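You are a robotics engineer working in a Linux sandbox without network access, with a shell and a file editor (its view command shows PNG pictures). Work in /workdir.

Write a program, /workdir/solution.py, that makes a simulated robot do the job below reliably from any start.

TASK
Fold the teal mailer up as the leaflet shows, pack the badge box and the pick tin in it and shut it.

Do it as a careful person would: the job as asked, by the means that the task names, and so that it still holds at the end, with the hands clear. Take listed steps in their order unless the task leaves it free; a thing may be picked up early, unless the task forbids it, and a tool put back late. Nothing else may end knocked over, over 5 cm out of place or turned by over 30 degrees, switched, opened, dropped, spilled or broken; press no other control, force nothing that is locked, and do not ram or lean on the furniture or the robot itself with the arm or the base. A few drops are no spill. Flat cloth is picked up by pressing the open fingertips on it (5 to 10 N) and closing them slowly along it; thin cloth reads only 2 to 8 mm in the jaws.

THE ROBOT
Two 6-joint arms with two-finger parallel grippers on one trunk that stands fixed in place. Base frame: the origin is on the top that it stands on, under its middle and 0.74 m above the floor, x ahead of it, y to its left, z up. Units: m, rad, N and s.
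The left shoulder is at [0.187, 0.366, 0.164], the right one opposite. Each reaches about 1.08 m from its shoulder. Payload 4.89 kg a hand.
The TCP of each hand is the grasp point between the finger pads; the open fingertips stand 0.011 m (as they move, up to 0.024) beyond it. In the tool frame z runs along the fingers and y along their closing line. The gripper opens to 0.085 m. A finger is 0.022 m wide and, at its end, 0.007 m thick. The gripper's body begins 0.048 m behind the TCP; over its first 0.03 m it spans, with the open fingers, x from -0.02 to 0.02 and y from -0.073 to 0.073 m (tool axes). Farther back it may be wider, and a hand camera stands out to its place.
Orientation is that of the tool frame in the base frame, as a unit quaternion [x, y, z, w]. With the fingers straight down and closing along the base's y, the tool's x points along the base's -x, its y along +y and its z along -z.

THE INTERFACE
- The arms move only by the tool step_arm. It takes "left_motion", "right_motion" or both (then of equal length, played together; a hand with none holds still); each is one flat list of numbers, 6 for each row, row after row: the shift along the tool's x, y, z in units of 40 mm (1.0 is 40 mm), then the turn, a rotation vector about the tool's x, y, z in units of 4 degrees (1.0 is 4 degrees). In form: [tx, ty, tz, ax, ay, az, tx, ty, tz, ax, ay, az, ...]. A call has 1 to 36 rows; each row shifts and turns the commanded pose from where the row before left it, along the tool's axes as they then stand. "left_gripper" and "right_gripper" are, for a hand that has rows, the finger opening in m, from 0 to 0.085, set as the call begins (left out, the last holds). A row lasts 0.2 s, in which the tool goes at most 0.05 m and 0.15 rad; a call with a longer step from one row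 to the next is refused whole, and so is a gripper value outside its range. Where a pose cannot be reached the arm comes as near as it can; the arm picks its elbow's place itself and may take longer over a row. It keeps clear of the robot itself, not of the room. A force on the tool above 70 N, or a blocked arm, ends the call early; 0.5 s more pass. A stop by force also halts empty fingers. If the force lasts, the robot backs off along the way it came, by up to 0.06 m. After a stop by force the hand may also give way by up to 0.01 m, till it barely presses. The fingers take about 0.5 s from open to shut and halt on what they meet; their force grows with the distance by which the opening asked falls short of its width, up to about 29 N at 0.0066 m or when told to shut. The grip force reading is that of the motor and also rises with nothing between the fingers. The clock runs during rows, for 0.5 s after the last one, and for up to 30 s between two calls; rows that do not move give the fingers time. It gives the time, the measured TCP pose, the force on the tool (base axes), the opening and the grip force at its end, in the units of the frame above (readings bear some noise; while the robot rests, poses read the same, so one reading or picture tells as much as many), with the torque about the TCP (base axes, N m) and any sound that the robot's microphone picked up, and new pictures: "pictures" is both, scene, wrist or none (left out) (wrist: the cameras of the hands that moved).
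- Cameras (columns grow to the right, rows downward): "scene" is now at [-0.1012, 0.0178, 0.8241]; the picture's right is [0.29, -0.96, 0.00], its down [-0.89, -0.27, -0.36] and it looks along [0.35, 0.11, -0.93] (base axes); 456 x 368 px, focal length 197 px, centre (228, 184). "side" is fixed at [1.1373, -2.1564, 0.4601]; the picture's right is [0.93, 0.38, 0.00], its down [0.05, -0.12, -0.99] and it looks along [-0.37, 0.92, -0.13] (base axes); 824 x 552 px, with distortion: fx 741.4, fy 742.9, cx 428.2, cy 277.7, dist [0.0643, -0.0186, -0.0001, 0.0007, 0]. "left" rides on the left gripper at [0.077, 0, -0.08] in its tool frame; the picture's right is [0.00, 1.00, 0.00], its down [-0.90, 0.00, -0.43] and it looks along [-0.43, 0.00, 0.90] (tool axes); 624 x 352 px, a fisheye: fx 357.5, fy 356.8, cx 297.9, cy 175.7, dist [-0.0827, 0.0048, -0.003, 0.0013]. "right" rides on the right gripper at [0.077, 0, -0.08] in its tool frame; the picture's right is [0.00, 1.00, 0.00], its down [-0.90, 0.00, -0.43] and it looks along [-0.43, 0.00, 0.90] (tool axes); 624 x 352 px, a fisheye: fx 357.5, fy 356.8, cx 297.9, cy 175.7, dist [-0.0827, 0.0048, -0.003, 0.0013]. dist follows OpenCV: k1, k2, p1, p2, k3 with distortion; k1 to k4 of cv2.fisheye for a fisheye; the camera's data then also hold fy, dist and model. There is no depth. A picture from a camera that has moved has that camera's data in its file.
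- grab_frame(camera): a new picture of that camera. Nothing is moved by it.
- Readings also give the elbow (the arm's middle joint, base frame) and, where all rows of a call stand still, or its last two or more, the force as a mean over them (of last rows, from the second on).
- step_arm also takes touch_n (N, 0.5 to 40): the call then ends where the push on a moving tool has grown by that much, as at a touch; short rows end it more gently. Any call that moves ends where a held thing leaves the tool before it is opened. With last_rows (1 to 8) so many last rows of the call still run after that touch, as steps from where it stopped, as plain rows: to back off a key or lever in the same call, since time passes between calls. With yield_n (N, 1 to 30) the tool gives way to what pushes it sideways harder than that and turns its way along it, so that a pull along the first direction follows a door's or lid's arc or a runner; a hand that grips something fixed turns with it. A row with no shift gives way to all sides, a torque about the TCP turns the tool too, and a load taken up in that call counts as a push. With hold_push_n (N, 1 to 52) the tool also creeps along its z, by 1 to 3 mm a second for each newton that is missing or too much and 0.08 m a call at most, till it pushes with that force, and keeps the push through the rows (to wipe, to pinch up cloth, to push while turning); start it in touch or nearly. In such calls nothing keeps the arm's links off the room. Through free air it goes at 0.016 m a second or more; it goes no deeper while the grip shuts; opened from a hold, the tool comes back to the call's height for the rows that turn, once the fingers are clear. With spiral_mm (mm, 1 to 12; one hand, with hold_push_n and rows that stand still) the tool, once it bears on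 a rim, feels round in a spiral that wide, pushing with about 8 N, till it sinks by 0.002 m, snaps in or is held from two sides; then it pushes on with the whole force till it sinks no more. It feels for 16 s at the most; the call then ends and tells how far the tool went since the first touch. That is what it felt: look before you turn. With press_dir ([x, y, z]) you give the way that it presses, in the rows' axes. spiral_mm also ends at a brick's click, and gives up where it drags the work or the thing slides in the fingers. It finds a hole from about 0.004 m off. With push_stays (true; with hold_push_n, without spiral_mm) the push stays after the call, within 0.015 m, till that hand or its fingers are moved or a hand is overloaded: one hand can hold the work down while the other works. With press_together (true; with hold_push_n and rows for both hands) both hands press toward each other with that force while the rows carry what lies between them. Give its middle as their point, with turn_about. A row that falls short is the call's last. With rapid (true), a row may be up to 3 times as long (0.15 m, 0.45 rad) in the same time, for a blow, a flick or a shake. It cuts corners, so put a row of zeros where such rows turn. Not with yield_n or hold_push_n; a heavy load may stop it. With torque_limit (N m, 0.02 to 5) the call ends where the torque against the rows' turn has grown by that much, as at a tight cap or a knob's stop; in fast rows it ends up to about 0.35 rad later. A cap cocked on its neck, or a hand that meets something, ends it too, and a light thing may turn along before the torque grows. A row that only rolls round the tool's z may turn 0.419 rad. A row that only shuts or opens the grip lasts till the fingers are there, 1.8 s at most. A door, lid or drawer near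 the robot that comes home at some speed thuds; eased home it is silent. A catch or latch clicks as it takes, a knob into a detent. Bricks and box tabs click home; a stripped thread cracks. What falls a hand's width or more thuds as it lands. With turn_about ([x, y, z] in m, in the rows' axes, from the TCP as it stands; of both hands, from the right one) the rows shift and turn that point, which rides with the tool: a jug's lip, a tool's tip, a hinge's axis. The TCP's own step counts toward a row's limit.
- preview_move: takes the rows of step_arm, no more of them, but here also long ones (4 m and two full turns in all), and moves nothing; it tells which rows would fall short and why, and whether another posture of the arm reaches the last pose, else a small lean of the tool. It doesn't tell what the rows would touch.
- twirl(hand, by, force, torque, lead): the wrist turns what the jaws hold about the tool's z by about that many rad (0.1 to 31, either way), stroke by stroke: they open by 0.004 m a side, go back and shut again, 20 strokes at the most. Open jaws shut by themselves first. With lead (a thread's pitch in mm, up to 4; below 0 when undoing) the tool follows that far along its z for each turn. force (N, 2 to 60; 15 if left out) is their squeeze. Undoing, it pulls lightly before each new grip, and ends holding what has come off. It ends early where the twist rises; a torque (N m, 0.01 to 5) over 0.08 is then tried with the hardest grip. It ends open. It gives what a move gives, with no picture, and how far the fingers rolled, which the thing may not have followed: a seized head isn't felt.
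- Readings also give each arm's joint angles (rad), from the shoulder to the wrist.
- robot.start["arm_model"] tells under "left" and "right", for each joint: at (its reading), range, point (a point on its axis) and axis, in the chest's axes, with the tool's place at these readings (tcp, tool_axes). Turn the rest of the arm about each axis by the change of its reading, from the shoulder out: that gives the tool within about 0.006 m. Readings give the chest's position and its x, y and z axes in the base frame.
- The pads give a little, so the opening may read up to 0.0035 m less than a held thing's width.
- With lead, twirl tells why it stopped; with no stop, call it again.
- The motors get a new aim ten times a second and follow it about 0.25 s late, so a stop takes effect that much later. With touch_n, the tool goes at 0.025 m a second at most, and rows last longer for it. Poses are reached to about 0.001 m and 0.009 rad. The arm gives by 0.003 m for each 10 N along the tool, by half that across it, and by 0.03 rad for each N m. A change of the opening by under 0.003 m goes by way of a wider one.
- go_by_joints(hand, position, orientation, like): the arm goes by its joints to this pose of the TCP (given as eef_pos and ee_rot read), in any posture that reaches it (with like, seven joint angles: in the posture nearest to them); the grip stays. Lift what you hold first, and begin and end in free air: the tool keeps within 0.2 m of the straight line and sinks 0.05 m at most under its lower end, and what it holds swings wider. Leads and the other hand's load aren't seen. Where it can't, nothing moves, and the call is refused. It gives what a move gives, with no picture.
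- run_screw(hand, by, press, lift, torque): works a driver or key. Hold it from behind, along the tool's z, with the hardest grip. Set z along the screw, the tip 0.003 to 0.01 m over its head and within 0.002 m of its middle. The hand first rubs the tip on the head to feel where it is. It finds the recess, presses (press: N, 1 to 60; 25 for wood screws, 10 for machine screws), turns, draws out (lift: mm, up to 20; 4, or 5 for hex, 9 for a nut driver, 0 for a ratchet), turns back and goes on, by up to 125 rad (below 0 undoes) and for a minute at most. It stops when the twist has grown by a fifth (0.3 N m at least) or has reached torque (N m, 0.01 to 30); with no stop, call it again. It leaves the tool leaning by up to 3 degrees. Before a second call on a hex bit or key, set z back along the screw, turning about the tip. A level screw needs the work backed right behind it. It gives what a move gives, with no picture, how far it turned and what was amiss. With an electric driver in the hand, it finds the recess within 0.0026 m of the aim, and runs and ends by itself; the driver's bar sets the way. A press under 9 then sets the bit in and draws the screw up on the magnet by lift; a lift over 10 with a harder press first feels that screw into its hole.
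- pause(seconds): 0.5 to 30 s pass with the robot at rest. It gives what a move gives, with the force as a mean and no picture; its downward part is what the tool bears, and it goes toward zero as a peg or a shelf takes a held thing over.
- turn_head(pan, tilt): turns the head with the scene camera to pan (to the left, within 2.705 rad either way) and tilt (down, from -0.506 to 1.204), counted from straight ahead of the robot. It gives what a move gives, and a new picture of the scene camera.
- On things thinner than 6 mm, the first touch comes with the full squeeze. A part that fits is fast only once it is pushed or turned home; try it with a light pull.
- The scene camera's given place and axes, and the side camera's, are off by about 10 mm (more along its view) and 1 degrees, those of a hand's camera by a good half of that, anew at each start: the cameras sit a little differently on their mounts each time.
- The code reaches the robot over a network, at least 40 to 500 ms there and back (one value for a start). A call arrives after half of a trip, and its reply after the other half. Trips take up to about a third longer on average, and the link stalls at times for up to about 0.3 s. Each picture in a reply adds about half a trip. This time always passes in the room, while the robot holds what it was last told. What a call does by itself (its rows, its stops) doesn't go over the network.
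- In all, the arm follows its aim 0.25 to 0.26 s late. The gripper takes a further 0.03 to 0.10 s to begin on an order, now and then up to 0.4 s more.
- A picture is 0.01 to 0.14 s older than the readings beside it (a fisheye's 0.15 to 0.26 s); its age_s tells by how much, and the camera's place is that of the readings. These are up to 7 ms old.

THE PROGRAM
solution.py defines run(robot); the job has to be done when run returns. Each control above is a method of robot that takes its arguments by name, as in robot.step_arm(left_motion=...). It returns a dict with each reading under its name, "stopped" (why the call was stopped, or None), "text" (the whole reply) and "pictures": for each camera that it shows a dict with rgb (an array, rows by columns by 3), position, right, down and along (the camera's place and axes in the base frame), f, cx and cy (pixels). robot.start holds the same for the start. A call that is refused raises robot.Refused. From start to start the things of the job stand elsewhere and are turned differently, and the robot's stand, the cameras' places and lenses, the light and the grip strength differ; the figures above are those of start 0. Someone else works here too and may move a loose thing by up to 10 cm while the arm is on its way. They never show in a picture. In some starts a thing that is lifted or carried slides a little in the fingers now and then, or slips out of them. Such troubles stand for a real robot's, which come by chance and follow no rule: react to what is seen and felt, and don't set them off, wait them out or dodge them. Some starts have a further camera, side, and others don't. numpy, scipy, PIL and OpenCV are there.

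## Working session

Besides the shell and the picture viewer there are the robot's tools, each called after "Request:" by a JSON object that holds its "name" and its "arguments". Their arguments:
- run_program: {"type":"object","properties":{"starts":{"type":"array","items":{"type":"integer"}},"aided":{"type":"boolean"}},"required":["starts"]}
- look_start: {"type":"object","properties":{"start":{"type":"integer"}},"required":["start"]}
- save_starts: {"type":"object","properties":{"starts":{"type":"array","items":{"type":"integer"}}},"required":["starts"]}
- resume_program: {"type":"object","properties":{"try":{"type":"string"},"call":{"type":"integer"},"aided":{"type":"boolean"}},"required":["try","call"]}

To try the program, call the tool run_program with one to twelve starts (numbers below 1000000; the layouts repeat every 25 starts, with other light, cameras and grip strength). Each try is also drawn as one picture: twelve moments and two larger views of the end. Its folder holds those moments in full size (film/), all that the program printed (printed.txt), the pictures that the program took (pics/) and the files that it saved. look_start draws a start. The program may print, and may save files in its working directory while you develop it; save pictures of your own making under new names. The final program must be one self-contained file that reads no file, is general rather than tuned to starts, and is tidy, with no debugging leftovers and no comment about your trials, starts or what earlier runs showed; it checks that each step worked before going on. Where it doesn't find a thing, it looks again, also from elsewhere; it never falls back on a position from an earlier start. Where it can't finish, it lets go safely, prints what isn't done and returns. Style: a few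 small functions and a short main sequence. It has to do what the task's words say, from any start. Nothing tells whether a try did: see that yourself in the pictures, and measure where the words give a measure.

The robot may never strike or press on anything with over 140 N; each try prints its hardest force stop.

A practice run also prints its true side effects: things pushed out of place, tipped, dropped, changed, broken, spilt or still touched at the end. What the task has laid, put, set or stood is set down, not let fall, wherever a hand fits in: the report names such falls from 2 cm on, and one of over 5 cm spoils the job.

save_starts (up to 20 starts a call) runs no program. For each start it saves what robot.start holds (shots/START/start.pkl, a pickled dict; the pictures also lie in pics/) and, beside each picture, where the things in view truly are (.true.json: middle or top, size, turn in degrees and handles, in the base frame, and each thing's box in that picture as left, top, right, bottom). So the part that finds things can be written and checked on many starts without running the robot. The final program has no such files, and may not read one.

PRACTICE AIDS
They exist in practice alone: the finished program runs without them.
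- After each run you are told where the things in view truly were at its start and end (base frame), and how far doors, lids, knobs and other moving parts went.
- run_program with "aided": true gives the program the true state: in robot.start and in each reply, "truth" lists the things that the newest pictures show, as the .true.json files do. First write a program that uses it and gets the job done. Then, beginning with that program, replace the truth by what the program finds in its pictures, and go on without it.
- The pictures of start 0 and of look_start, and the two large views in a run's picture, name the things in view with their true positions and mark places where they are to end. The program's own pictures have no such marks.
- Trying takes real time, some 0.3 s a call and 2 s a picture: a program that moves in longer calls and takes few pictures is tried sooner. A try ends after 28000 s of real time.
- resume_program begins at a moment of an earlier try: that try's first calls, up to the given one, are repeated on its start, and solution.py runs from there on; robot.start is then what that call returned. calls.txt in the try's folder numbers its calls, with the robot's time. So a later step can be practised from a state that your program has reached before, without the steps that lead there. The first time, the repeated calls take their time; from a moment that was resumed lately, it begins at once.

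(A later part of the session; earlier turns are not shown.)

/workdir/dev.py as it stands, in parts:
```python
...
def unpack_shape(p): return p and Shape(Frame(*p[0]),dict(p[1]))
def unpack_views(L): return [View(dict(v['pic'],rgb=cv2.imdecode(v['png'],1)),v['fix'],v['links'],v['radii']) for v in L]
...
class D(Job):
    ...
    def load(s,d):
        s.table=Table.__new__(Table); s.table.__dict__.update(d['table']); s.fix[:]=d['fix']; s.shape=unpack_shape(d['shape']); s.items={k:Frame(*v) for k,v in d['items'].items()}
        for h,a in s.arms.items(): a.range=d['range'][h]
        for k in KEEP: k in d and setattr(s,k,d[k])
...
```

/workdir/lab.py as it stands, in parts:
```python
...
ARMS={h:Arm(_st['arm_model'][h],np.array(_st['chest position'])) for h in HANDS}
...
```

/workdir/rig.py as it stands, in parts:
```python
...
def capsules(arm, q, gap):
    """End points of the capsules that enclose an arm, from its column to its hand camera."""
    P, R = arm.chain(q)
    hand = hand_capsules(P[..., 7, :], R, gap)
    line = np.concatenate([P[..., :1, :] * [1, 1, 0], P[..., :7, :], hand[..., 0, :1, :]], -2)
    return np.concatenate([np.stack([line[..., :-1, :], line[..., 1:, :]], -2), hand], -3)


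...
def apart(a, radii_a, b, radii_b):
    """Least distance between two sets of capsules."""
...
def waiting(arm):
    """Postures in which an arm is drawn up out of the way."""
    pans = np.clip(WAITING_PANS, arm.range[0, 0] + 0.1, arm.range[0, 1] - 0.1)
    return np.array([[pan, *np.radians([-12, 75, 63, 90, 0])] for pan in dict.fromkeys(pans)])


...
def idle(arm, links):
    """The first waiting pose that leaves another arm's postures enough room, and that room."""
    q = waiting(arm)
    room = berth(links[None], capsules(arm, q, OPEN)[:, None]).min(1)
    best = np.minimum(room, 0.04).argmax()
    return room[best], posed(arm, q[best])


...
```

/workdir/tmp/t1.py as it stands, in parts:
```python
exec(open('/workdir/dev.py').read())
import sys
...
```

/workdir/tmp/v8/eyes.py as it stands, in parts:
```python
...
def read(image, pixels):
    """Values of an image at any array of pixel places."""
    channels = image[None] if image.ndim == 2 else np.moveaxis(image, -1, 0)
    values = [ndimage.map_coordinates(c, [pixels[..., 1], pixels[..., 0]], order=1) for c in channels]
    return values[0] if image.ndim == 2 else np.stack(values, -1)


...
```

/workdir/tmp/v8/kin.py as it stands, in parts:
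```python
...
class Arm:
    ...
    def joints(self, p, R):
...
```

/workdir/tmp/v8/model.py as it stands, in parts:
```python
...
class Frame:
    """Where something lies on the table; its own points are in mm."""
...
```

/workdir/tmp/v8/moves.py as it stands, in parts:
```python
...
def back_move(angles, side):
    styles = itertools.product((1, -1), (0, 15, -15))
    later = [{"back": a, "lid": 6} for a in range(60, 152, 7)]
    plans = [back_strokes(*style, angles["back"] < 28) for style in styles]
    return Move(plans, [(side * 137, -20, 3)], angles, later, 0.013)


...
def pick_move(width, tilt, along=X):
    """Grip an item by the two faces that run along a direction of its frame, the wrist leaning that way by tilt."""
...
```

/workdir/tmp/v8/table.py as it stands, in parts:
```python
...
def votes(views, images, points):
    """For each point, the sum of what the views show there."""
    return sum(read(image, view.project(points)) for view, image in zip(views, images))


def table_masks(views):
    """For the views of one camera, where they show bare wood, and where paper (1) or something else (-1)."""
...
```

View /workdir/tmp/s.png

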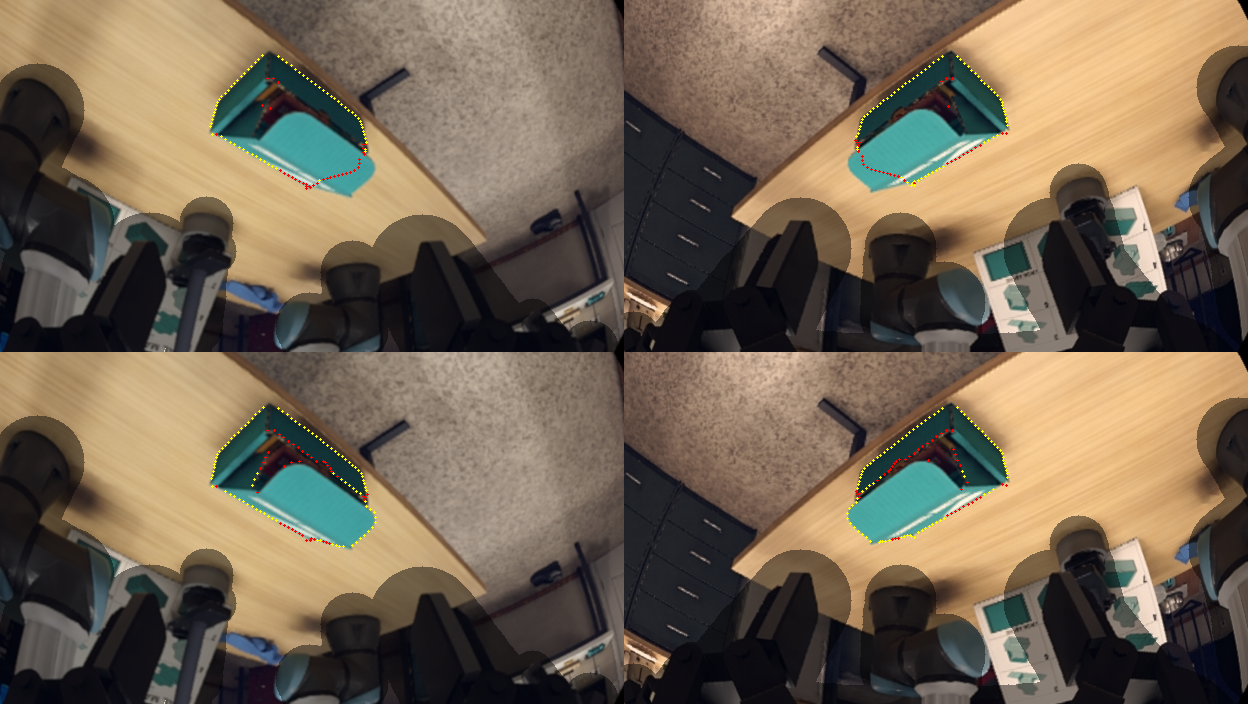

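```bash
cd /workdir && p(){ sed -n "/=== call $2\$/,/=== call/p" runs/084_start$1/log.txt | cut -c1-170 | head -$3; echo; }; p 1400 417 12; p 2121 326 12; p 2323 421 12; echo GOOD; p 1608 343 14; echo FORCE; p 1401 283 10; p 1915 264 10; p 2121 246 10; echo WING; p 1400 179 10; p 1400 106 22
```

```text
=== call 417
r37
  plan 0 ('(78 -15 64)', '(1.0 0.0 0.0)', '(-0.00 -0.29)')
  428 - l (78 -16 68) g0 F(0 -1 1)  M(2 -0 0 0)
  429 - l (78 -15 61) g0 F(-0 1 41) i+=91 t+=89 M(2 -0 0 0)
  431 0 r (-224 -0 5) g0 F(-0 -0 -0)  M(2 -0 0 0)
  432 1 r (-224 -0 2) g0 F(1 0 -0) i+=90 t+=91 M(2 -0 0 0)
  433 2 r (-223 -1 2) g0 F(0 -1 0)  M(2 -0 0 0)
  434 3 r! (-216 -1 2) g0 F(-0 0 0)  M(2 -0 0 1)
  435 4 r (-215 0 0) g0 F(-17 1 2)  M(2 -0 -1 1)
  436 5 r (-179 -1 51) g0 F(-2 -0 0) i-=50 o-=5 t-=13 M(3 -1 0 0)
  437 6 r (-231 -1 37) g0 F(-0 -0 -0) i-=21 o-=-1 t-=0 M(3 -1 0 0)

=== call 326
r38
  plan 0 ('(78 -5 66)', '(1.0 0.0 -0.2)', '(0.20 -0.29)')
  336 - l (79 -6 70) g0 F(-0 -0 0)  
  337 - l (81 -5 62) g0 F(2 -0 41) i+=94 t+=86 M(1 -1 -1 2)
  339 0 r (-224 -1 4) g0 F(-1 -1 -0)  M(1 -1 -1 2)
  340 1 r (-224 0 2) g0 F(0 1 -0)  
  341 2 r (-223 -0 0) g0 F(-1 1 1)  M(1 -1 -1 2)
  342 3 r! (-218 -0 0) g0 F(0 -0 0)  M(1 -1 -1 2)
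  343 4 r (-216 0 0) g0 F(-16 -1 4)  M(1 -2 -1 2)
  344 5 r (-174 -0 51) g0 F(-1 0 1) i-=57 o-=4 t-=13 M(2 -1 -1 0)
[the right hand slid off the card]

=== call 421
r26
  plan 0 ('(78 -15 64)', '(1.0 0.0 0.0)', '(-0.00 -0.29)')
  433 - l (79 -16 68) g0 F(1 -1 0)  M(-1 -2 -0 0)
  434 - l (79 -15 61) g0 F(0 2 41) i+=86 t+=94 M(-1 -2 -0 1)
  435 0 r (-224 -0 4) g0 F(0 -0 0)  M(-1 -2 -0 1)
  436 1 r (-224 -1 2) g0 F(1 0 0)  M(-1 -2 -0 1)
  437 2 r (-223 1 0) g0 F(0 1 0)  M(-1 -2 -0 1)
  438 3 r! (-218 0 1) g0 F(0 0 0)  M(-1 -2 -0 1)
  439 4 r (-217 1 0) g0 F(-16 -0 3)  M(0 -2 -1 1)
  440 5 r (-179 0 51) g0 F(-2 -0 1) i-=51 o-=6 t-=13 M(0 -2 -1 0)
  441 6 r (-231 0 36) g0 F(-0 -0 0) i-=22 o-=-1 t-=0 M(0 -2 -1 0)

GOOD
=== call 343
r28
  plan 0 ('(78 -15 64)', '(1.0 0.0 0.0)', '(-0.00 -0.29)')
  353 - l (78 -15 68) g0 F(0 0 0)  
  354 - l (78 -15 61) g0 F(0 1 41) i+=89 t+=91 
  357 0 r (-224 0 4) g0 F(0 0 0)  
  360 1 r (-223 1 1) g0 F(-1 -0 0) i+=87 t+=93 
  361 2 r (-222 1 0) g0 F(-0 -1 3)  
  362 3 r! (-222 1 0) g0 F(0 1 0)  
  363 4 r (-216 -0 0) g0 F(-15 -1 7)  
  364 5 r (-180 -1 50) g0 F(-2 0 1) i-=54 t-=13 M(2 -0 -0 0)
  365 6 r (-230 -0 35) g0 F(1 1 -0) i-=23 t-=0 M(2 -0 -0 0)
  367 7 r (-226 -1 3) g0 F(1 0 -0)  M(2 -0 -0 0)
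  368 8 r (-187 0 39) g0 F(-1 0 0) i-=37 o-=7 t-=6 M(2 -0 -0 1)

FORCE
=== call 283
r8
  plan 1 ('(25 5 5)', '(1.0 0.0 -0.2)', '(0.21 -0.00)')
  292 - l (25 4 9) g0 F(1 0 0)  
  293 - l (25 4 4) g0 F(-4 2 41)  
  294 0 r (-93 94 20) g0 F(0 0 0)  
  295 1 r (-52 33 23) g0 F(-30 -10 6) B=70 eB-=158 F=93 eF-=118 M(10 -5 7 0)
    stopped: stopped in row 4 (left hand): the force on the tool passed its limit at 70 N (the readings are from after the stop); the commanded pose is now the mea
  296 2 r! (-56 28 22) g0 F(0 -1 -0) eB-=119 F=85 eF-=94 M(22 5 5 0)
[the right hand stopped: stopped in row 4 (left hand): the force on the tool passed its limit at 70 N (the read]

=== call 264
l14
  plan 1 ('(-50 5 5)', '(1.0 0.0 0.2)', '(-0.21 0.00)')
  275 - r (-50 4 9) g0 F(1 -0 -0)  
  276 - r (-50 5 4) g0 F(5 3 42) F=88 
  277 0 l (98 95 18) g0 F(-0 -0 -1)  
    stopped: stopped in row 21 (right hand): the force on the tool passed its limit at 70 N (the readings are from after the stop); the commanded pose is now the m
  278 1 l! (52 34 21) g0 F(1 -1 1) B=63 eB+=155 F=78 eF+=113 M(-8 -4 -6 0)
[the left hand stopped: stopped in row 21 (right hand): the force on the tool passed its limit at 70 N (the rea]
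-> 94% (28) err(-0.6 0.0 0.1)

=== call 246
r30
  plan 1 ('(50 -15 5)', '(0.7 0.7 0.2)', '(-0.15 -0.15)')
  257 - l (50 -16 9) g0 F(-0 -0 -1)  
  258 - l (51 -15 4) g0 F(2 3 44)  
  259 0 r (-94 94 21) g0 F(-0 -0 -1)  
    stopped: stopped in row 20 (left hand): the force on the tool passed its limit at 70 N (the readings are from after the stop); the commanded pose is now the me
  260 1 r! (-51 32 26) g0 F(-1 -0 2) B=73 eB-=145 F=79 eF-=131 M(7 -0 2 0)
[the right hand stopped: stopped in row 20 (left hand): the force on the tool passed its limit at 70 N (the rea]
-> 94% (21) err(-0.2 0.2 0.4) eF-82/85

WING
=== call 179
l23
  plan 0 ('(-50 -15 6)', '(0.0 -1.0 -0.1)', '(-0.15 -0.15)')
  191 - r (-49 -16 10) g0 F(-1 -0 -0) eB-=-10 M(2 0 -0 0)
  192 - r (-51 -16 4) g0 F(-4 7 40)  M(2 0 -0 0)
  193 0 l (94 85 21) g0 F(-1 -0 0)  M(2 -1 -0 0)
  194 1 l (46 32 22) g0 F(1 -1 0) B=74 eB+=152 F=72 w+=56 M(2 -1 -0 0)
  195 2 l (135 -7 78) g0 F(0 -1 -0) eB+=79 M(2 -1 -0 0)
-> 83% (23) err(-1.7 -0.4 0.1) tuck14/9 w+0/55 lid1/4
  fit 2.9s true F=72 B=75 lid=4 tuck=9 eF+=-12 eB+=79 w+=55 eF-=-11

=== call 106
l4
  plan 3 ('(137 -20 10)', '(0.9 0.1 -0.4)', '(0.39 -0.39)')
  114 - r (138 -19 13) g0 F(-0 0 -1)  M(2 -0 0 0)
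  115 - r (136 -20 6) g0 F(1 3 42)  M(2 1 0 0)
    text: left hand out of reach, approached as far as the arm can: row 5 (row 5: the arm would meet the robot's body; short by 0.006 m and 0.0 rad)
    text: left hand out of reach, approached as far as the arm can: row 1 (row 1: the arm would meet the robot's body; short by 0.006 m and 0.0 rad)
    text: left hand out of reach, approached as far as the arm can: row 1 (row 1: the arm would meet the robot's body; short by 0.006 m and 0.0 rad)
  118 0 l (-0 232 14) g56 F(-0 0 0)  M(2 1 0 0)
  119 1 l (0 223 10) g38 F(-2 2 1) tuck=58 
  120 2 l (0 214 11) g20 F(-0 1 0) tuck=77 
  121 3 l (1 213 10) g3 F(2 -5 1) tuck=89 
  122 4 l (1 129 150) g3 F(-4 2 3) B=53 lid=12 tuck=25 M(1 -3 1 1)
  123 5 l (2 131 226) g40 F(1 -0 0) B=41 lid=6 tuck=10 M(1 -2 1 0)
  124 6 l (2 22 45) g0 F(-0 2 2) B=128 M(1 -3 1 0)
  126 7 l (2 10 29) g0 F(1 3 10) B=148 eB+=-26 eB-=-26 M(1 -3 1 0)
  129 8 l (0 139 230) g0 F(-0 -0 0) B=87 eB+=-10 M(1 -6 2 0)
-> 95% (0) err(-1.9 -0.3 0.0) tuck14/9 lid1/7
  fit 1.1s true B=87 lid=7 tuck=9
  now (0.274 0.058 63) B=89 tuck=14 eB+=-13 eB-=-13 t=326 cpu=2
=== call 138
```

```bash
cd /workdir && export OMP_NUM_THREADS=1 OPENBLAS_NUM_THREADS=1 && p(){ sed -n "/=== call $2\$/,/=== call/p" runs/084_start$1/log.txt | cut -c1-170 | sed -n "$3"; echo; }; p 1400 417 13,34p; p 2323 421 13,34p; p 1608 343 15,34p; cat > tmp/b1.py <<'EOF'
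exec(open('/workdir/dev.py').read())
def report(h,p,R,gap,oth):
    A=ARMS[h]; q=A.joints(p,R); L=capsules(A,q,gap)
    D=np.array([[apart(L[a:a+1],LINK_RADII[a:a+1],POST[b:b+1],POST_RADII[b:b+1]) for b in range(4)] for a in range(13)])
    a,b=np.unravel_index(D[2:].argmin(),D[2:].shape); print(h,'q',np.degrees(q).round(),'post: link',a+2,'part',b,'%.0f'%(1000*D[2:].min()),'| per link',(D.min(1)*1000).round()[1:], D.argmin(1)[1:])
    if oth is not None: 
        E=np.array([[apart(L[a:a+1],LINK_RADII[a:a+1],oth[b:b+1],LINK_RADII[b:b+1]) for b in range(13)] for a in range(13)]); print('    other arm',(E.min(1)*1000).round(),E.argmin(1))
d=pickle.load(open('/workdir/runs/084_start1400/state0594.pkl','rb')); it=Frame(0.192,0.383,124)
mv=pick_move(75,0,Y)
for tilt in TILTS:
  mv=pick_move(75,tilt,Y)
  for k,pl in enumerate(mv.plans):
    p,R=pl[1].way(it)[0]; q=ARMS['right'].joints(p,R)
    if np.isfinite(q).all() and tilt==0:
        for dz in (0,0.025,0.038): report('right',p+dz*UP,R,0.085,capsules(ARMS['left'],waiting(ARMS['left'])[0],OPEN))
for run,n,pi,dz in (('1400',106,3,0.003),('1507',108,3,0.006),('2016',100,5,0)):
    d=pickle.load(open(f'/workdir/runs/084_start{run}/state{n:04d}.pkl','rb')); S=unpack_shape(d['shape']); pl=back_move(S.angles,1).plans[pi]
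    print(run); 
    for st in pl[:3]: report('left',*st.way(S.frame)[-1],st.gap,None)
EOF
python tmp/b1.py
```

```text
  439 7 r (-226 0 4) g0 F(-1 1 0)  M(3 -1 0 0)
  440 8 r (-189 1 40) g0 F(-0 -0 -0) i-=34 o-=8 t-=6 M(3 -1 0 0)
  441 9 r (-98 -0 62) g0 F(0 -1 -1) eF-=71 i+=87 i-=22 M(101 12 2 0)
  442 10 r (-79 -0 69) g0 F(-0 -1 0)  M(101 12 2 0)
  443 11 r (-73 1 57) g0 F(0 0 -0)  M(101 12 2 0)
  445 12 r (-71 1 57) g0 F(-0 0 -0)  M(101 12 2 0)
  446 13 r (-108 2 129) g0 F(-0 0 -1)  M(101 12 2 0)
  447 14 r (-117 12 56) g85 F(-0 -1 0)  M(101 12 2 0)
  448 15 r (-52 11 73) g85 F(0 1 -0)  M(104 11 2 0)
  449 16 r (-60 11 67) g66 F(0 -0 0)  M(104 11 2 0)
  450 17 r (-68 12 63) g48 F(1 1 -0)  M(104 11 2 0)
  451 18 r (-62 38 43) g48 F(-0 0 -0) i-=19 o-=6 t-=4 M(104 11 2 0)
  452 19 r (-67 37 38) g37 F(0 -1 -0)  M(104 11 2 0)
  453 20 r (-72 37 35) g27 F(0 -0 -0) i-=17 M(104 11 2 0)
  454 21 r (-76 36 33) g19 F(1 -0 0) o-=3 M(104 11 2 0)
  455 22 r (-79 36 33) g12 F(-0 1 -1)  M(104 11 2 0)
  456 23 r (-80 37 33) g7 F(-0 1 0)  M(104 11 2 0)
  457 24 r (-80 37 10) g7 F(-5 5 35) i-=2 o-=1 t-=-3 M(104 11 2 1)
[the right hand slid off the card]
-> 89% (31 5 54) err(-0.7 0.7 0.4) tuck15/10 lid1/6 w+0/19 eF-81/71 i-6/11
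  fit 8.1s true F=84 B=85 lid=6 tuck=10 eF+=89 eB+=89 w+=19 o+=90 t+=92 i+=87 eF-=71 i-=11
  now (0.311 0.253 79) F=83 B=87 tuck=15 eF-=81 eB-=76 o-=5 t-=6 i-=6 L+ t=922 cpu=9

  443 7 r (-225 0 4) g0 F(0 -0 0)  M(0 -2 -1 0)
  444 8 r (-188 0 39) g0 F(-0 0 0) B=85 i-=36 o+=90 o-=8 t-=7 M(0 -2 -1 1)
  445 9 r (-97 1 63) g0 F(0 -0 -1) F=84 eF-=70 i-=24 o-=12 t-=10 M(62 4 -2 16)
  446 10 r (-76 1 71) g0 F(-1 1 0) i-=41 o-=23 t-=20 M(71 -4 -5 12)
  447 11 r (-72 -0 58) g0 F(0 0 -1) eB-=78 i-=22 o-=7 t-=9 M(152 -34 -16 0)
  449 12 r (-69 1 58) g0 F(-0 0 0)  M(152 -34 -16 0)
  450 13 r (-104 1 129) g0 F(-0 0 -0)  M(152 -34 -16 0)
  451 14 r (-115 10 55) g85 F(0 -0 1)  M(152 -34 -16 0)
  452 15 r (-51 12 74) g85 F(0 1 0)  M(152 -34 -16 0)
  453 16 r (-58 12 69) g67 F(-0 0 -0)  M(152 -34 -16 0)
  454 17 r (-66 11 64) g48 F(-0 -1 -0)  M(152 -34 -16 0)
  455 18 r (-61 37 43) g48 F(-1 0 -0) i-=20 o-=3 M(154 -35 -16 0)
  456 19 r (-66 36 38) g37 F(0 0 -0) o-=5 t-=7 M(154 -35 -16 0)
  457 20 r (-71 37 36) g28 F(-0 -1 -0)  M(154 -35 -16 0)
  458 21 r (-76 37 34) g19 F(0 -0 0)  M(154 -35 -16 0)
  459 22 r (-78 36 32) g12 F(0 1 -1)  M(154 -35 -16 0)
  460 23 r (-78 36 32) g7 F(-0 0 1)  M(154 -35 -16 0)
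  461 24 r (-78 36 8) g7 F(-5 5 33) eB-=74 o-=2 M(158 -33 -15 1)
[the right hand slid off the card]
-> 90% (32 2 49) err(-0.2 1.9 0.1) tuck18/13 lid1/5 eF-75/70
  fit 7.9s true F=84 B=85 lid=5 tuck=13 eF+=89 o+=90 t+=93 i+=86 eF-=70 eB-=74
  now (0.365 0.277 59) F=83 B=87 tuck=18 eF-=75 eB-=74 t-=39 i-=-8 L+ t=953 cpu=9

  369 9 r (-97 -0 63) g0 F(-1 0 0) eB-=89 eF-=89 i-=24 o-=85 t-=2 M(2 -0 -0 1)
  370 10 r (-75 -0 72) g0 F(0 1 6) i-=62 o-=89 t-=14 M(2 -0 -0 0)
  371 11 r (-71 -0 65) g0 F(1 2 16) i-=48 t-=56 M(2 -0 -0 0)
  373 12 r (-69 -0 62) g0 F(-0 1 11) i-=37 t-=89 M(2 -0 -0 0)
  374 13 r (-105 1 132) g0 F(0 0 1) t-=51 M(2 -1 -0 0)
  375 14 r (-118 11 56) g85 F(-0 -0 -0) eB-=85 eF-=87 i-=42 o-=50 t-=58 M(2 -0 -0 0)
  376 15 r (-51 10 75) g85 F(-1 1 -0) eB-=89 eF-=89 i-=37 o-=86 t-=50 M(2 -1 -0 1)
  377 16 r (-59 10 70) g66 F(-1 -0 -0)  M(2 -1 -0 1)
  378 17 r (-68 9 64) g49 F(-1 0 -0) o-=84 M(2 -0 -1 0)
  379 18 r (-61 36 44) g49 F(-1 -0 1) i-=53 o-=87 t-=74 M(2 -0 -1 0)
  380 19 r (-65 36 38) g35 F(-0 -0 -0) i-=60 o-=89 t-=81 M(2 -0 -1 0)
  381 20 r (-70 36 35) g28 F(1 -0 0) i-=65 t-=88 M(2 -0 -1 0)
  382 21 r (-73 36 35) g19 F(4 -1 2) i-=73 t-=90 M(2 -0 -1 0)
  383 22 r (-75 36 35) g16 F(9 -1 2) i-=90 t-=79 M(2 -0 -1 0)
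  384 23 r (-77 36 36) g10 F(4 -0 8) i-=109 t-=71 M(2 -0 -1 0)
    heard: click, click
  385 24 r (-77 34 19) g10 F(-2 3 34) i-=88 t-=93 M(2 -0 -1 0)
  386 25 r (-82 37 94) g26 F(-1 -0 0)  M(2 -0 -1 0)
-> 95% (100 0) err(-0.6 0.8 -0.0)
  fit 1.6s true B=85 tuck=11 eF+=89 o+=90 t+=94 i+=85 eF-=89 o-=90 t-=92 i-=88

right q [ 71.  52.  58. 110.  90.  37.] post: link 3 part 1 1 | per link [272.   6.   1. 140. 241. 241. 338. 340. 329. 336. 394. 291.] [0 1 1 1 0 0 0 2 2 2 2 0]
    other arm [ 659.  652.  277.  272.   45.  -47. -105.  -84.  -94.  -34.    1.   -5.  -76.] [2 2 2 2 2 2 2 2 1 1 1 1 1]
right q [ 71.  51.  57. 108.  90.  37.] post: link 3 part 1 4 | per link [272.   9.   4. 142. 247. 247. 339. 343. 332. 338. 392. 291.] [0 1 1 1 0 0 0 0 2 2 2 0]
    other arm [ 659.  652.  281.  276.   43.  -52. -105.  -79.  -94.  -58.  -15.  -23.  -66.] [2 2 2 2 2 2 2 2 1 1 1 1 2]
right q [ 71.  50.  56. 106.  90.  37.] post: link 3 part 1 6 | per link [272.  11.   6. 142. 250. 250. 339. 343. 334. 339. 392. 291.] [0 1 1 1 0 0 0 0 2 2 2 0]
    other arm [ 659.  652.  283.  278.   42.  -55. -105.  -76.  -90.  -69.  -21.  -30.  -67.] [2 2 3 3 2 2 2 2 1 1 1 1 2]
right q [  71.   52.   58.  110.   90. -143.] post: link 3 part 1 1 | per link [272.   6.   1. 140. 241. 241. 338. 340. 329. 394. 336. 385.] [0 1 1 1 0 0 0 2 2 2 2 2]
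    other arm [ 659.  652.  277.  272.   45.  -47. -105.  -84.  -94.  -34.   -5.    1.  -50.] [2 2 2 2 2 2 2 2 1 1 1 1 1]
right q [  71.   51.   57.  108.   90. -143.] post: link 3 part 1 4 | per link [272.   9.   4. 142. 247. 247. 339. 343. 332. 392. 338. 385.] [0 1 1 1 0 0 0 0 2 2 2 0]
    other arm [ 659.  652.  281.  276.   43.  -52. -105.  -79.  -94.  -58.  -23.  -15.  -42.] [2 2 2 2 2 2 2 2 1 1 1 1 1]
right q [  71.   50.   56.  106.   90. -143.] post: link 3 part 1 6 | per link [272.  11.   6. 142. 250. 250. 339. 343. 334. 392. 339. 385.] [0 1 1 1 0 0 0 0 2 2 2 0]
    other arm [ 659.  652.  283.  278.   42.  -55. -105.  -76.  -90.  -69.  -30.  -21.  -36.] [2 2 3 3 2 2 2 2 1 1 1 1 2]
1400
left q [ 56. -22. 159. 137.  90. 116.] post: link 12 part 0 38 | per link [238. 245. 355. 264. 166.  97.  97. 102. 111. 118. 137.  38.] [0 0 3 0 0 0 0 0 2 2 0 0]
left q [ 54. -20. 159. 138.  90. 115.] post: link 12 part 0 36 | per link [235. 242. 339. 263. 160.  96.  96. 101. 110. 117. 132.  36.] [0 0 3 0 0 0 0 0 2 2 0 0]
left q [ 53. -20. 158. 139.  90. 114.] post: link 12 part 0 35 | per link [234. 241. 331. 262. 156.  96.  95. 100. 110. 117. 129.  35.] [0 0 3 0 0 0 0 0 2 2 0 0]
1507
left q [ 51. -22. 159. 137.  90. 105.] post: link 12 part 0 48 | per link [228. 235. 340. 272. 163. 107. 106. 111. 115. 122. 146.  48.] [0 0 3 0 0 0 0 0 2 2 0 0]
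left q [ 50. -20. 159. 139.  90. 105.] post: link 12 part 0 46 | per link [227. 234. 322. 269. 157. 105. 105. 108. 114. 122. 141.  46.] [0 0 3 0 0 0 0 2 2 2 0 0]
left q [ 49. -19. 158. 139.  90. 104.] post: link 12 part 0 45 | per link [226. 233. 314. 267. 153. 105. 104. 106. 114. 121. 138.  45.] [0 0 3 0 0 0 0 2 2 2 0 0]
2016
left q [ 46. -12. 159. 154.  77. 118.] post: link 12 part 0 28 | per link [220. 227. 266. 268. 147. 112.  93.  72.  82.  89.  76.  28.] [0 0 3 0 0 0 0 2 2 2 0 0]
left q [ 45. -11. 158. 154.  77. 116.] post: link 12 part 2 34 | per link [217. 224. 256. 269. 145. 116.  97.  74.  82.  90.  81.  34.] [0 0 3 0 0 0 0 2 2 2 2 2]
left q [ 44. -10. 157. 153.  76. 116.] post: link 12 part 2 38 | per link [216. 223. 252. 270. 144. 119. 101.  76.  83.  90.  81.  38.] [0 0 3 0 0 0 0 2 2 2 2 2]
```

```bash
cd /workdir && for r in 1400:- 2222:- 2404:- 1712:- 2323:+; do s=${r#*:}; n=${r%:*}; echo == $n; grep -n "t$s=\|===\|click" runs/084_start$n/log.txt | grep -v "fit\|now" | awk -v s="$s" '/click, click|click/{c++} c>=(s=="-"?2:1)' | grep -v "===" | cut -c1-130 | head -12; done
```

```text
== 1400
287:    heard: click, click
295:  542 - r (0 -0 105) g72 F(-1 0 -1) t-=80 M(2 -0 0 0)
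== 2222
209:    heard: click, click
210:  417 24 r (-78 40 32) g9 F(-7 8 36) i-=100 t-=80 M(2 0 -0 0)
253:  506 1 l (36 49 120) g0 F(1 -1 0) lid=-6 t-=84 w+=161 
== 2404
188:    heard: click, click
189:  372 24 r (-78 34 21) g10 F(2 2 30) i-=96 t-=85 
== 1712
209:    heard: click, click
210:  406 24 r (-78 34 20) g10 F(6 3 33) i-=91 t-=89 M(2 -1 -0 0)
== 2323
207:    heard: click, click
208:  412 14 l (80 34 18) g10 F(-1 3 33) i+=89 t+=91 M(-0 -2 0 0)
217:  434 - l (79 -15 61) g0 F(0 2 41) i+=86 t+=94 M(-1 -2 -0 1)
252:  481 2 l (-20 18 45) g10 F(3 -0 8) i+=88 t+=92 M(-99 30 -2 0)
263:  500 3 l (45 5 110) g30 F(-0 -0 1) lid=6 t+=90 M(-33 3 9 0)
314:    heard: click, click
```

```bash
cd /workdir && export OMP_NUM_THREADS=1 OPENBLAS_NUM_THREADS=1 && cat > tmp/b2.py <<'EOF'
exec(open('/workdir/dev.py').read())
def report(h,p,R,gap):
    A=ARMS[h]; q=A.joints(p,R); L=capsules(A,q,gap)
    D=np.array([[apart(L[a:a+1],LINK_RADII[a:a+1],L[b:b+1],LINK_RADII[b:b+1]) for b in range(3)] for a in range(4,13)])
    print(h,'q',np.degrees(q).round(1),'\n',(D.T*1000).round(), 'wrist',(L[4,1]-A.base).round(3))
print(np.degrees(ARMS['left'].range))
for run,n,pi,dz in (('1400',106,3,0.003),('1507',108,3,0.006),('2016',100,5,0)):
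    d=pickle.load(open(f'/workdir/runs/084_start{run}/state{n:04d}.pkl','rb')); S=unpack_shape(d['shape']); pl=back_move(S.angles,1).plans[pi]
    print(run); st=pl[0]; p,R=st.way(S.frame)[-1]
    report('left',p,R,st.gap); dz and report('left',p+dz*UP,R,st.gap); st=pl[2]; report('left',*st.way(S.frame)[-1],st.gap)
EOF
python tmp/b2.py
```

```text
[[-170.  170.]
 [ -95.  112.]
 [   2.  164.]
 [ -66.  273.]
 [-170.  170.]
 [-175.  175.]]
1400
left q [ 55.5 -22.2 159.4 137.2  90.  116.4] 
 [[ 32.  29.  80. 132. 135. 134. 180. 142. 177.]
 [ 37.  34.  34.  97. 101.  91. 185. 102. 131.]
 [ 28.  29.  29. 104. 108.  98. 193. 109. 138.]] wrist [ 0.06  -0.087  0.106]
left q [ 55.5 -23.1 159.1 136.   90.  116.4] 
 [[ 34.  31.  81. 132. 135. 134. 180. 142. 177.]
 [ 39.  36.  36.  97. 101.  89. 185. 101. 131.]
 [ 28.  31.  31. 104. 108.  96. 193. 108. 138.]] wrist [ 0.06  -0.087  0.109]
left q [ 53.4 -19.6 158.1 138.5  90.  114.3] 
 [[ 41.  38.  87. 142. 145. 143. 180. 151. 186.]
 [ 46.  43.  43. 109. 112. 104. 189. 115. 142.]
 [ 28.  37.  37. 116. 119. 111. 197. 122. 149.]] wrist [ 0.07  -0.094  0.107]
1507
left q [ 50.7 -22.2 159.4 137.2  90.  105.4] 
 [[ 32.  29.  80. 132. 136. 125. 184. 133. 174.]
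 [ 37.  34.  34.  97. 101.  87. 189.  98. 126.]
 [ 28.  29.  29. 104. 108.  94. 196. 105. 133.]] wrist [ 0.067 -0.082  0.106]
left q [ 50.7 -23.8 158.8 134.9  90.  105.4] 
 [[ 36.  33.  83. 132. 136. 125. 184. 133. 174.]
 [ 41.  38.  38.  98. 101.  84. 187.  95. 126.]
 [ 28.  33.  33. 105. 108.  91. 194. 102. 133.]] wrist [ 0.067 -0.082  0.112]
left q [ 49.4 -18.8 157.7 138.9  90.  104.1] 
 [[ 43.  40.  89. 144. 148. 138. 185. 146. 185.]
 [ 48.  45.  45. 112. 116. 104. 194. 115. 140.]
 [ 28.  40.  40. 119. 123. 111. 201. 122. 147.]] wrist [ 0.079 -0.092  0.107]
2016
left q [ 46.3 -11.9 158.7 153.8  76.7 117.9] 
 [[ 36.  33.  83. 164. 172. 192. 248. 202. 221.]
 [ 41.  38.  38. 127. 133. 137. 226. 149. 170.]
 [ 28.  33.  33. 134. 140. 144. 233. 156. 177.]] wrist [ 0.088 -0.092  0.088]
left q [ 44.  -10.3 157.3 153.4  76.4 115.6] 
 [[ 46.  43.  91. 173. 181. 199. 250. 209. 228.]
 [ 51.  48.  48. 137. 143. 148. 231. 159. 178.]
 [ 28.  42.  42. 144. 150. 155. 238. 166. 185.]] wrist [ 0.099 -0.096  0.089]
```

```bash
cd /workdir && export OMP_NUM_THREADS=1 OPENBLAS_NUM_THREADS=1 && cat > tmp/t2.py <<'EOF'
exec(open('/workdir/dev.py').read())
import sys
for f in sorted(sum((glob.glob(a) for a in sys.argv[1:]),[])):
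    d=pickle.load(open(f,'rb')); c=pickle.load(open(glob.glob(os.path.dirname(f)+'/v*calib.pkl')[0],'rb'))
    fix={v['hand']:v['fix'] for v in c['views']}
    out=[]
    for cal,raw in ((0,d['views']),(1,d['views']),(1,c['views']),(1,d['views']+c['views'])):
        V=unpack_views([v|{'fix':fix[v['hand']]*cal} for v in raw]); L=[v for v,r in zip(V,raw) if r['hand']=='left']; R=[v for v,r in zip(V,raw) if r['hand']=='right']
        views=L+R; bare,paper=(a+b for a,b in zip(table_masks(L),table_masks(R)))
        P=np.stack(np.meshgrid(np.arange(0.25,0.8,0.001),[-0.33,-0.3,0.3,0.33],[0],indexing='ij'),-1)[:,:,0]
        w=votes(views,bare,P); seen=votes(views,[v.open for v in views],P)
        e=lambda m: np.median([P[:,j,0][m[:,j]].max(initial=0) for j in range(4)])
        out.append('%.0f/%.0f/%.0f'%(1000*e(ndimage.binary_opening(w>0.5,np.ones((30,1)))),1000*e(w>0.5*seen+0.01),1000*e(w>0.75*seen+0.01)))
    print(f.split('/')[1],*out,flush=True)
EOF
python tmp/t2.py 'runs/084_*/v*survey.pkl'
```

```text
084_start1400 374/364/362 365/362/361 362/361/360 365/361/360
084_start1401 371/361/357 366/362/360 364/361/360 367/362/360
084_start1507 378/362/357 366/363/362 366/360/360 367/362/361
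084_start1608 417/407/406 414/412/411 415/412/411 415/412/411
084_start1712 368/362/359 369/364/363 365/363/362 369/363/362
084_start1814 423/413/401 415/411/410 411/410/410 415/411/410
084_start1915 369/362/360 369/363/362 363/361/360 369/363/361
084_start2016 422/405/402 416/412/411 414/411/410 416/411/410
084_start2121 415/407/404 415/412/411 413/411/410 415/411/410
084_start2222 421/411/408 414/411/411 412/410/409 414/411/410
084_start2323 368/357/354 365/361/360 363/360/359 365/361/360
084_start2404 471/463/458 463/462/460 463/460/459 464/461/460
```

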